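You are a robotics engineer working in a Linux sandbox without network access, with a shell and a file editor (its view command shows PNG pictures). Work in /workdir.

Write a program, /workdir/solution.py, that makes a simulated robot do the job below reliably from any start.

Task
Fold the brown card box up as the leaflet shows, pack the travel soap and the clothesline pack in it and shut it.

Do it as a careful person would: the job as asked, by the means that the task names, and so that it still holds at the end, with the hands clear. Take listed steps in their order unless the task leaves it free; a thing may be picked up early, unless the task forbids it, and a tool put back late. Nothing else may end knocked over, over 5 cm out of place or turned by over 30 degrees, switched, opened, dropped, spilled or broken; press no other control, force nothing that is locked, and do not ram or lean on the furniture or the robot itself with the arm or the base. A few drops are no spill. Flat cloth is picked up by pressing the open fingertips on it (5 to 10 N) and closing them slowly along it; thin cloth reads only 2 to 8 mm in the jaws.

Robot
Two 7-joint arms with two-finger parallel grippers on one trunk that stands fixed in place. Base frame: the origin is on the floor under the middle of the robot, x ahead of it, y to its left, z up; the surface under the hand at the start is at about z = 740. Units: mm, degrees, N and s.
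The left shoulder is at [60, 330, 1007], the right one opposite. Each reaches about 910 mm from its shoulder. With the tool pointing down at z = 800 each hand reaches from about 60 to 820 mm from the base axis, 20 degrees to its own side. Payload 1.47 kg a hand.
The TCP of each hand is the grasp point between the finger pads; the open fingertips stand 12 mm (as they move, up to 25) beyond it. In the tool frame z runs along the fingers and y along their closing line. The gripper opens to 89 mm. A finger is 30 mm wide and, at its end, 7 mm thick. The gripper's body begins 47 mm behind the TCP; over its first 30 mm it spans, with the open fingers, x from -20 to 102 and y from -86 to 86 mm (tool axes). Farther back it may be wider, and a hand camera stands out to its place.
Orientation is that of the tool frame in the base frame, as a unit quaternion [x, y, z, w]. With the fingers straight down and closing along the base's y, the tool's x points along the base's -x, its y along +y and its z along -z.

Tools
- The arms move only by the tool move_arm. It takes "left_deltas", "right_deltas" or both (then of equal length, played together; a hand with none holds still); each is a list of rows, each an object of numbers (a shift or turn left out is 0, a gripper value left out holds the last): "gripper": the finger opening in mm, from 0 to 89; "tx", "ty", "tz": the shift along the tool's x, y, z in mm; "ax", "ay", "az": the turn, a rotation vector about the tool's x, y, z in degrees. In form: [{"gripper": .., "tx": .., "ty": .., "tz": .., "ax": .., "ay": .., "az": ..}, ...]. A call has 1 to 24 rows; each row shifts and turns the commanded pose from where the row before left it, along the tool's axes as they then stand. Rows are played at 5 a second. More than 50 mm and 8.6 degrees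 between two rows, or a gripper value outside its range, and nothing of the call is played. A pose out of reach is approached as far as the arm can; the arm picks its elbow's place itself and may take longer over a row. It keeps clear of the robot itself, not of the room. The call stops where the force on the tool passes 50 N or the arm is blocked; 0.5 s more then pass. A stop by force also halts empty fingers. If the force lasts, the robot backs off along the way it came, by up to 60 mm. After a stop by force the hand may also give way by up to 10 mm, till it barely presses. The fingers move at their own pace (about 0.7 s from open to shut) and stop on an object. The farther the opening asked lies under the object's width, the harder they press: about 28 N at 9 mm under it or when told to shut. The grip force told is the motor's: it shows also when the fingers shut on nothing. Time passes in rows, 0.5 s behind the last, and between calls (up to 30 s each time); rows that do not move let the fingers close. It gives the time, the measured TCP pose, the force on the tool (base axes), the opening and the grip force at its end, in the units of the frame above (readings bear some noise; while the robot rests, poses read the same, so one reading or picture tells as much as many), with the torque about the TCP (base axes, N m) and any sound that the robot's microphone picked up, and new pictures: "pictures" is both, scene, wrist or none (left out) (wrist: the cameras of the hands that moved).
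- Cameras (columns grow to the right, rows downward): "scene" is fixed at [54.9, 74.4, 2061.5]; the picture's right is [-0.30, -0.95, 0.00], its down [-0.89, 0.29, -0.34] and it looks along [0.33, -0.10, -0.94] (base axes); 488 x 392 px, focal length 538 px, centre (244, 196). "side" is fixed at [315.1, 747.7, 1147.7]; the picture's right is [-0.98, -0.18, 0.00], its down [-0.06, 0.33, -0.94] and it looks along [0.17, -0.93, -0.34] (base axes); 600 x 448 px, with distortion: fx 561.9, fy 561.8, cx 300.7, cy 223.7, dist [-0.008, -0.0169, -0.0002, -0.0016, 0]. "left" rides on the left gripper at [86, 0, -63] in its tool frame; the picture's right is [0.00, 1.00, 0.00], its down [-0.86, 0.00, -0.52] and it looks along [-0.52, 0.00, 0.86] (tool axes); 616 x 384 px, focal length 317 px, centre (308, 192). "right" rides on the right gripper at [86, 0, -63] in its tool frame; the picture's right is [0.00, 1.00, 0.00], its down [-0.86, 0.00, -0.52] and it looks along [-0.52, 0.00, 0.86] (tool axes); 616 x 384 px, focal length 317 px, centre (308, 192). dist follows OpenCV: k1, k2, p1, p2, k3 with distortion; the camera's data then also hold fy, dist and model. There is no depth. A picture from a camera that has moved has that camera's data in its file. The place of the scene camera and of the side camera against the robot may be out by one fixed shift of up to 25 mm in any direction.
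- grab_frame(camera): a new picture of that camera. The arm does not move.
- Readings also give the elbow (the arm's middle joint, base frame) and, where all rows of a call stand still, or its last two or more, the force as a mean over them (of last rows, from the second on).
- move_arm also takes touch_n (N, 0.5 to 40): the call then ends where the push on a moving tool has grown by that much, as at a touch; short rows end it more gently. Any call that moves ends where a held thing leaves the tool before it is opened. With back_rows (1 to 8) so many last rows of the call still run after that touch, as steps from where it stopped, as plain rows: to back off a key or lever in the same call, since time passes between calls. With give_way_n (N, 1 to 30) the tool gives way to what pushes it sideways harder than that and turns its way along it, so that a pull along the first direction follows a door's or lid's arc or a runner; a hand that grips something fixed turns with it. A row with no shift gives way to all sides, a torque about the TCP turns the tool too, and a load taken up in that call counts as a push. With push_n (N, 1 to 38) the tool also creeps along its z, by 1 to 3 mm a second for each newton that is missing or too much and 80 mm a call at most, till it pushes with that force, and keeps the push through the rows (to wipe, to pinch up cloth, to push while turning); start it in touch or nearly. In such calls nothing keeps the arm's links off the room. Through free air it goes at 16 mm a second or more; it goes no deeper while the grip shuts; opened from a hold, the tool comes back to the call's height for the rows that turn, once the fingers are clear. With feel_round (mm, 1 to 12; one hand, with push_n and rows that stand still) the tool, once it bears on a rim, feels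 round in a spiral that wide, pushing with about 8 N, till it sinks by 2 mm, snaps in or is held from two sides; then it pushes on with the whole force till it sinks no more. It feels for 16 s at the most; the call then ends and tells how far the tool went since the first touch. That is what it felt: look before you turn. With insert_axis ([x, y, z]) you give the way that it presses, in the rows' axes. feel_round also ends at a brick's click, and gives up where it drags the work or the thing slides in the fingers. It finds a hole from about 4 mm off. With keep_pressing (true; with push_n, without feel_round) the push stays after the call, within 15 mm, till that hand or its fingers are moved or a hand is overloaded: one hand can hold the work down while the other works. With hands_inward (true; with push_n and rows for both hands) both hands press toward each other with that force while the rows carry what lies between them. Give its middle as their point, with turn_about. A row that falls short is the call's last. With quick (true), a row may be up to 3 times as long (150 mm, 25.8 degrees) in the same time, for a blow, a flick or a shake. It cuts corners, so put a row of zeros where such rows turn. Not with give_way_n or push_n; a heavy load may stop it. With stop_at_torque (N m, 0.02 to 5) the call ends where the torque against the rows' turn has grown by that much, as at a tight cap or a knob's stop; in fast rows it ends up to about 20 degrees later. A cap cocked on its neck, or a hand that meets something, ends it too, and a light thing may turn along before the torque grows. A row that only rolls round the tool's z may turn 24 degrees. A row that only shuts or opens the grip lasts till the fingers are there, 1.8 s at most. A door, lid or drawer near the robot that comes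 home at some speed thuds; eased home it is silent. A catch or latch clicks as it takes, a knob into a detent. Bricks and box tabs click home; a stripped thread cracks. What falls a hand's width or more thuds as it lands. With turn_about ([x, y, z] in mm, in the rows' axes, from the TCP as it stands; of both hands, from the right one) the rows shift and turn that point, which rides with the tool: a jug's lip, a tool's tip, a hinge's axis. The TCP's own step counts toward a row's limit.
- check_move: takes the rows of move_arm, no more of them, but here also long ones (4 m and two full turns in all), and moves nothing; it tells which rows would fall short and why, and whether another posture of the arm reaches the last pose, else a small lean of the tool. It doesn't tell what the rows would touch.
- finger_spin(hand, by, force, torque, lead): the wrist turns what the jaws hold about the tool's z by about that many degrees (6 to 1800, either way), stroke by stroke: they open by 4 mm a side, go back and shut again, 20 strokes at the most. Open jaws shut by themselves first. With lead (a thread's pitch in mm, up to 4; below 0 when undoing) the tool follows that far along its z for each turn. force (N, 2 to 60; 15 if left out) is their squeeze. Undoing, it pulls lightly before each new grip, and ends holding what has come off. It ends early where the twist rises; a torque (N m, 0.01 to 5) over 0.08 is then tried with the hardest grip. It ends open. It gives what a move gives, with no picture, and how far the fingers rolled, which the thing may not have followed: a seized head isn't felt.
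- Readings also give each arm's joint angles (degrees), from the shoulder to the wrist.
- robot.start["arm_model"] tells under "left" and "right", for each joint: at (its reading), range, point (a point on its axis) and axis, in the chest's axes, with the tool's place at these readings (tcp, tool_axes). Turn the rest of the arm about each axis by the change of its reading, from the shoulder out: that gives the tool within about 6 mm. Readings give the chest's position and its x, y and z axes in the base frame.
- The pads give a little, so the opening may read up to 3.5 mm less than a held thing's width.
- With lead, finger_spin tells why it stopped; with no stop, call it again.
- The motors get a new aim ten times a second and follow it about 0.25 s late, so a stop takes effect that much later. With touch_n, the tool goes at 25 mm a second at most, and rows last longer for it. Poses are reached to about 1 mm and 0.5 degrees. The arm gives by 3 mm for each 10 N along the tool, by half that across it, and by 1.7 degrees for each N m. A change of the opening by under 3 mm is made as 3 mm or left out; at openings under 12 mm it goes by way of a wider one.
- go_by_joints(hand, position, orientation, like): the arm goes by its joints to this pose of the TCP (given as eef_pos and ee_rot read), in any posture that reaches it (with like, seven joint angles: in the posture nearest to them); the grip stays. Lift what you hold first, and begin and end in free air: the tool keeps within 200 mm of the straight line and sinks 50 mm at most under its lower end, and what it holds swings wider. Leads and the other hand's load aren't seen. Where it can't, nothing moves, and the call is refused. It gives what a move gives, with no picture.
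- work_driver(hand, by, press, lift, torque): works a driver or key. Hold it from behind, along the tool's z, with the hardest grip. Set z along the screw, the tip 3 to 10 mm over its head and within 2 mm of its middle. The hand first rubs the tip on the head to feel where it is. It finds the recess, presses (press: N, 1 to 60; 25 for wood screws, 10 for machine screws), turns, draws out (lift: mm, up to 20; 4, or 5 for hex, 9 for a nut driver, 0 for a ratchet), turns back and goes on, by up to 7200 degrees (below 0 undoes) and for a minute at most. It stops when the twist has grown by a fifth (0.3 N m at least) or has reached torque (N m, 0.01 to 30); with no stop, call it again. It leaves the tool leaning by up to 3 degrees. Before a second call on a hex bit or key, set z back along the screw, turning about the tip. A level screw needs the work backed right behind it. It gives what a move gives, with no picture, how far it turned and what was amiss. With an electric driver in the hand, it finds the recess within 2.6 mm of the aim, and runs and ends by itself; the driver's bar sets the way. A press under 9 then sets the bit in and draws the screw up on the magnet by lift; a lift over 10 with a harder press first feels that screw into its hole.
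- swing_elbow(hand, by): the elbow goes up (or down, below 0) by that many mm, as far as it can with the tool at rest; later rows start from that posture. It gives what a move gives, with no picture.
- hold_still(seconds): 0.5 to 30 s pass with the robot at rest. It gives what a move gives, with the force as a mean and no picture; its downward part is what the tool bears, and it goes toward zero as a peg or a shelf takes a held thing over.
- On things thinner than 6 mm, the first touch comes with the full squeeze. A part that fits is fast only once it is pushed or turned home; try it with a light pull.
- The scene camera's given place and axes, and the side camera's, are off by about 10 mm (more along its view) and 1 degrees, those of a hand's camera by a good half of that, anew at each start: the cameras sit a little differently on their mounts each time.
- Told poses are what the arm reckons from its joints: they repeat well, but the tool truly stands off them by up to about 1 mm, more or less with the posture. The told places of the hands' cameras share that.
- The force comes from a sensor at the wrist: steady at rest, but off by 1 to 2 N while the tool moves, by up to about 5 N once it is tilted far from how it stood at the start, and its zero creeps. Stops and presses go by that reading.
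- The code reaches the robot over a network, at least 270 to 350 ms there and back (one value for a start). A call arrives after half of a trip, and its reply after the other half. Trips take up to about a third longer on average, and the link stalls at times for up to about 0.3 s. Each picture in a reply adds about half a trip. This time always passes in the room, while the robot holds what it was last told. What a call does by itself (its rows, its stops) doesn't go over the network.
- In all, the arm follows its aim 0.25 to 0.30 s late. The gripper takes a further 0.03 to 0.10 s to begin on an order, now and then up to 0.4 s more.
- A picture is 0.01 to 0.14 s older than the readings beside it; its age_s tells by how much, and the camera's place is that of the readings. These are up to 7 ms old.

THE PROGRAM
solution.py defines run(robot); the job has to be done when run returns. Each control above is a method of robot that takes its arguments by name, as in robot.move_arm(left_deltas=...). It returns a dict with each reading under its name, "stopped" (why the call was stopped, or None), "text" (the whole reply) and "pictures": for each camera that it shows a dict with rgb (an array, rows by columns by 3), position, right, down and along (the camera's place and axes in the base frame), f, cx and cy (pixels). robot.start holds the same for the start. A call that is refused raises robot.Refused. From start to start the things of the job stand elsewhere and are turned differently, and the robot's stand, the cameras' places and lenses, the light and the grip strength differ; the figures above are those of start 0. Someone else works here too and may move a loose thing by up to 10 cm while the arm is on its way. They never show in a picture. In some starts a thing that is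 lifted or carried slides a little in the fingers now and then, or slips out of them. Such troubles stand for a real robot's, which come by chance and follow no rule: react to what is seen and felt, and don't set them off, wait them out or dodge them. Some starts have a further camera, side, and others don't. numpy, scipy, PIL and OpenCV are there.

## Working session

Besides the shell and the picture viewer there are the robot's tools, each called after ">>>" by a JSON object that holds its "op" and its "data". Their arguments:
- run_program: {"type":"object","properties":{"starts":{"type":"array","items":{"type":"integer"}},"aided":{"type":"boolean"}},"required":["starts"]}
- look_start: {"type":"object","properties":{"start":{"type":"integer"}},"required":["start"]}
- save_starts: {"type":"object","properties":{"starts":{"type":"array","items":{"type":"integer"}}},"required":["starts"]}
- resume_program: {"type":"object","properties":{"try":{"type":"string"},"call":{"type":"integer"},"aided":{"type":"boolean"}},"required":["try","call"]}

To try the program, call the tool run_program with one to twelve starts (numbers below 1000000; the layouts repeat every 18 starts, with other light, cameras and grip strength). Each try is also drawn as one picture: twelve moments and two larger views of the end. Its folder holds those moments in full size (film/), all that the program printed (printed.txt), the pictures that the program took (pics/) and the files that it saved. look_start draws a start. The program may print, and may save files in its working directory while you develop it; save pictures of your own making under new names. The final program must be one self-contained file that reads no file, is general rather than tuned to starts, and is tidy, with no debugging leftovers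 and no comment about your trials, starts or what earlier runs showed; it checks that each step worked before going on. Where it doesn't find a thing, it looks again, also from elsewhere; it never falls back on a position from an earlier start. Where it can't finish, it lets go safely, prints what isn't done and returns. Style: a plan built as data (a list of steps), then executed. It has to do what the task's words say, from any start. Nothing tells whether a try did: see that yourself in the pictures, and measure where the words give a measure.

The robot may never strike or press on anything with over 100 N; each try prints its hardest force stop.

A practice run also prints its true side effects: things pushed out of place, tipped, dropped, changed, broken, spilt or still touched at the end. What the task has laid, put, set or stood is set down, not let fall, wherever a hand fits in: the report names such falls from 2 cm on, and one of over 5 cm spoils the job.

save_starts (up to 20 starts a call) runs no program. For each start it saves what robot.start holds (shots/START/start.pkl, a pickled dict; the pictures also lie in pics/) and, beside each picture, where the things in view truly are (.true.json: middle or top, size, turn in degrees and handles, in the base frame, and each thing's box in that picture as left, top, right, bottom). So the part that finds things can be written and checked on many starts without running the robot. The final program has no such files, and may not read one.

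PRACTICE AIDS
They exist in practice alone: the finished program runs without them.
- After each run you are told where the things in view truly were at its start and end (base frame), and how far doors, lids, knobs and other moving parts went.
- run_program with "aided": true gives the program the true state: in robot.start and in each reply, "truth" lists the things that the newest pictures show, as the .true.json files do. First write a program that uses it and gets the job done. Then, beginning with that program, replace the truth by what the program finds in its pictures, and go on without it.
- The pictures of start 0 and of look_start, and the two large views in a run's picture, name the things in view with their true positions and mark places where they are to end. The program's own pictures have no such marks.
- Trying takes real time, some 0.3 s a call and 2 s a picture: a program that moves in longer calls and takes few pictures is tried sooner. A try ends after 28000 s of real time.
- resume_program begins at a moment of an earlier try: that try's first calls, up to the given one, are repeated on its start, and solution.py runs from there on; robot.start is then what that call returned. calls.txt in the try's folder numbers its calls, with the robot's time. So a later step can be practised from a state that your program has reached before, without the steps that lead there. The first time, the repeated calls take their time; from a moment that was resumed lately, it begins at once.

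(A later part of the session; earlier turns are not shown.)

View /tmp/m044.png

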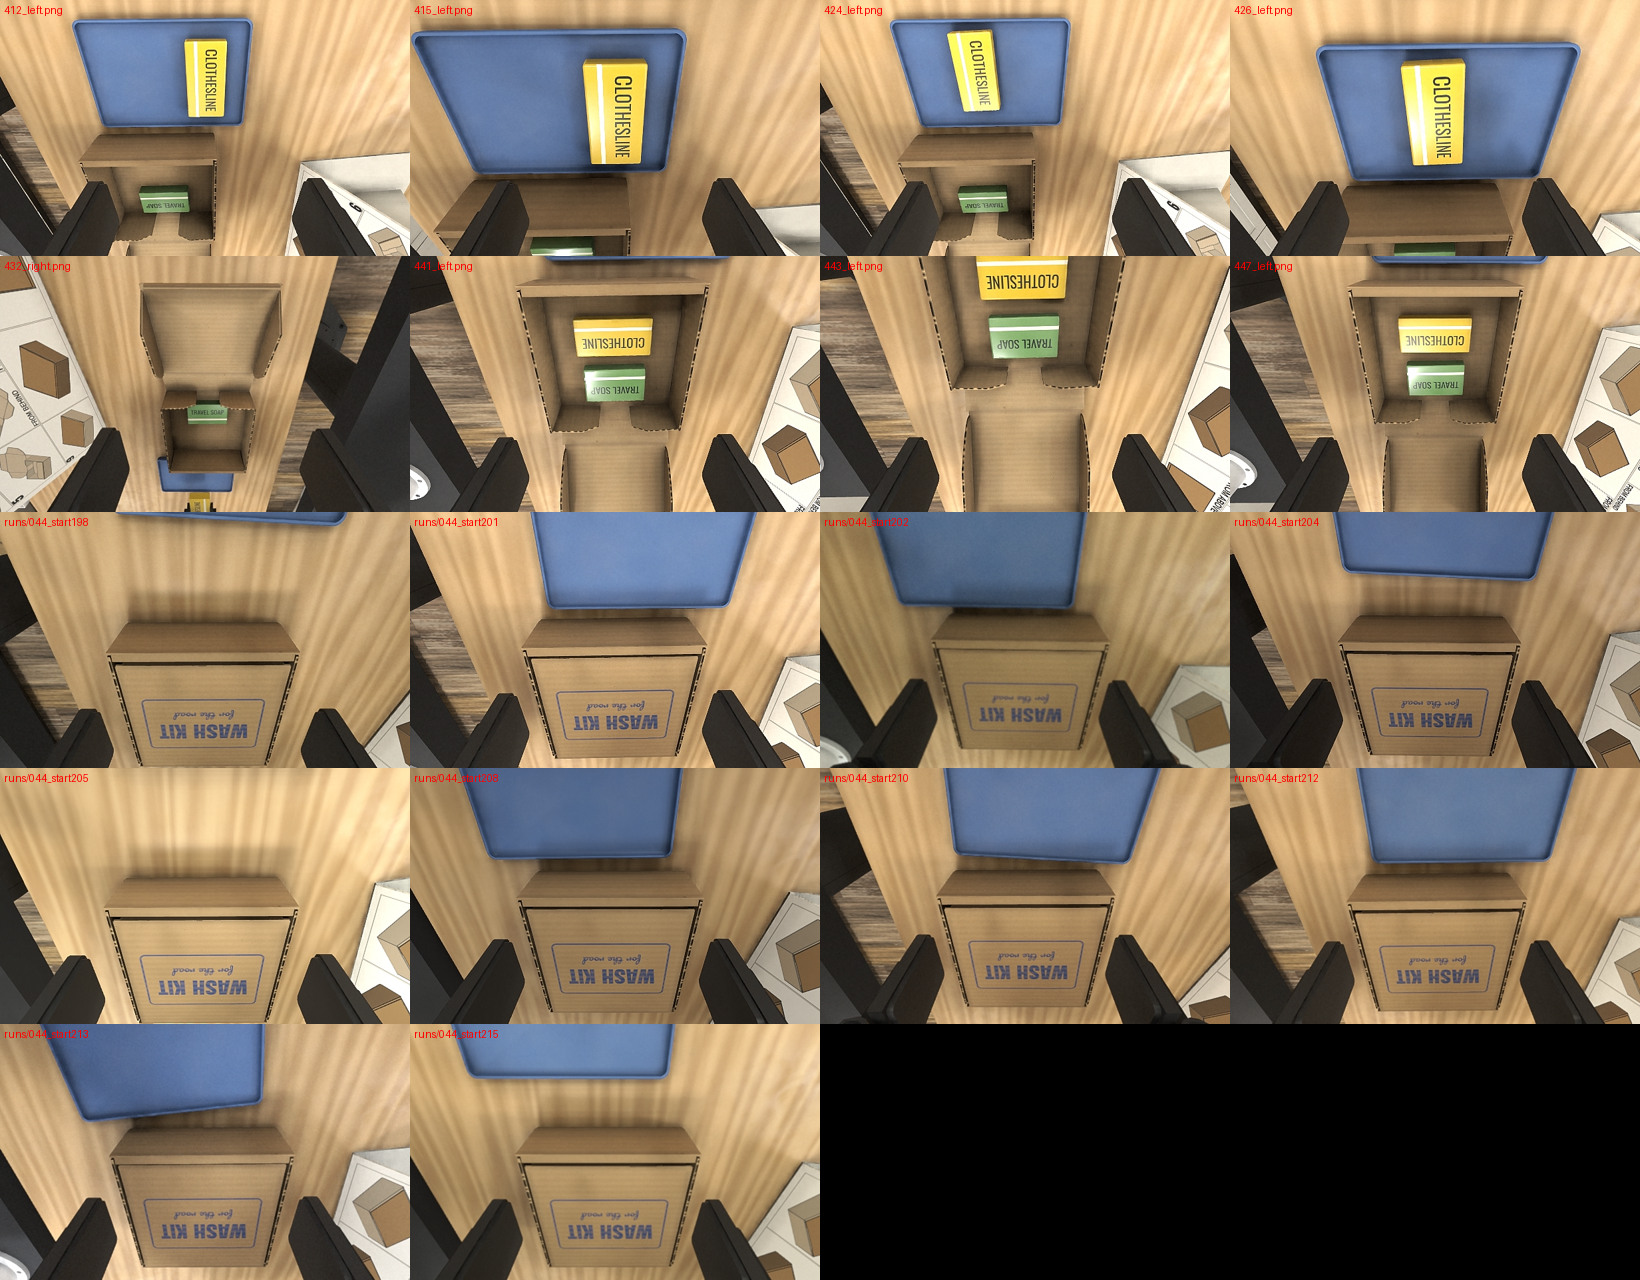

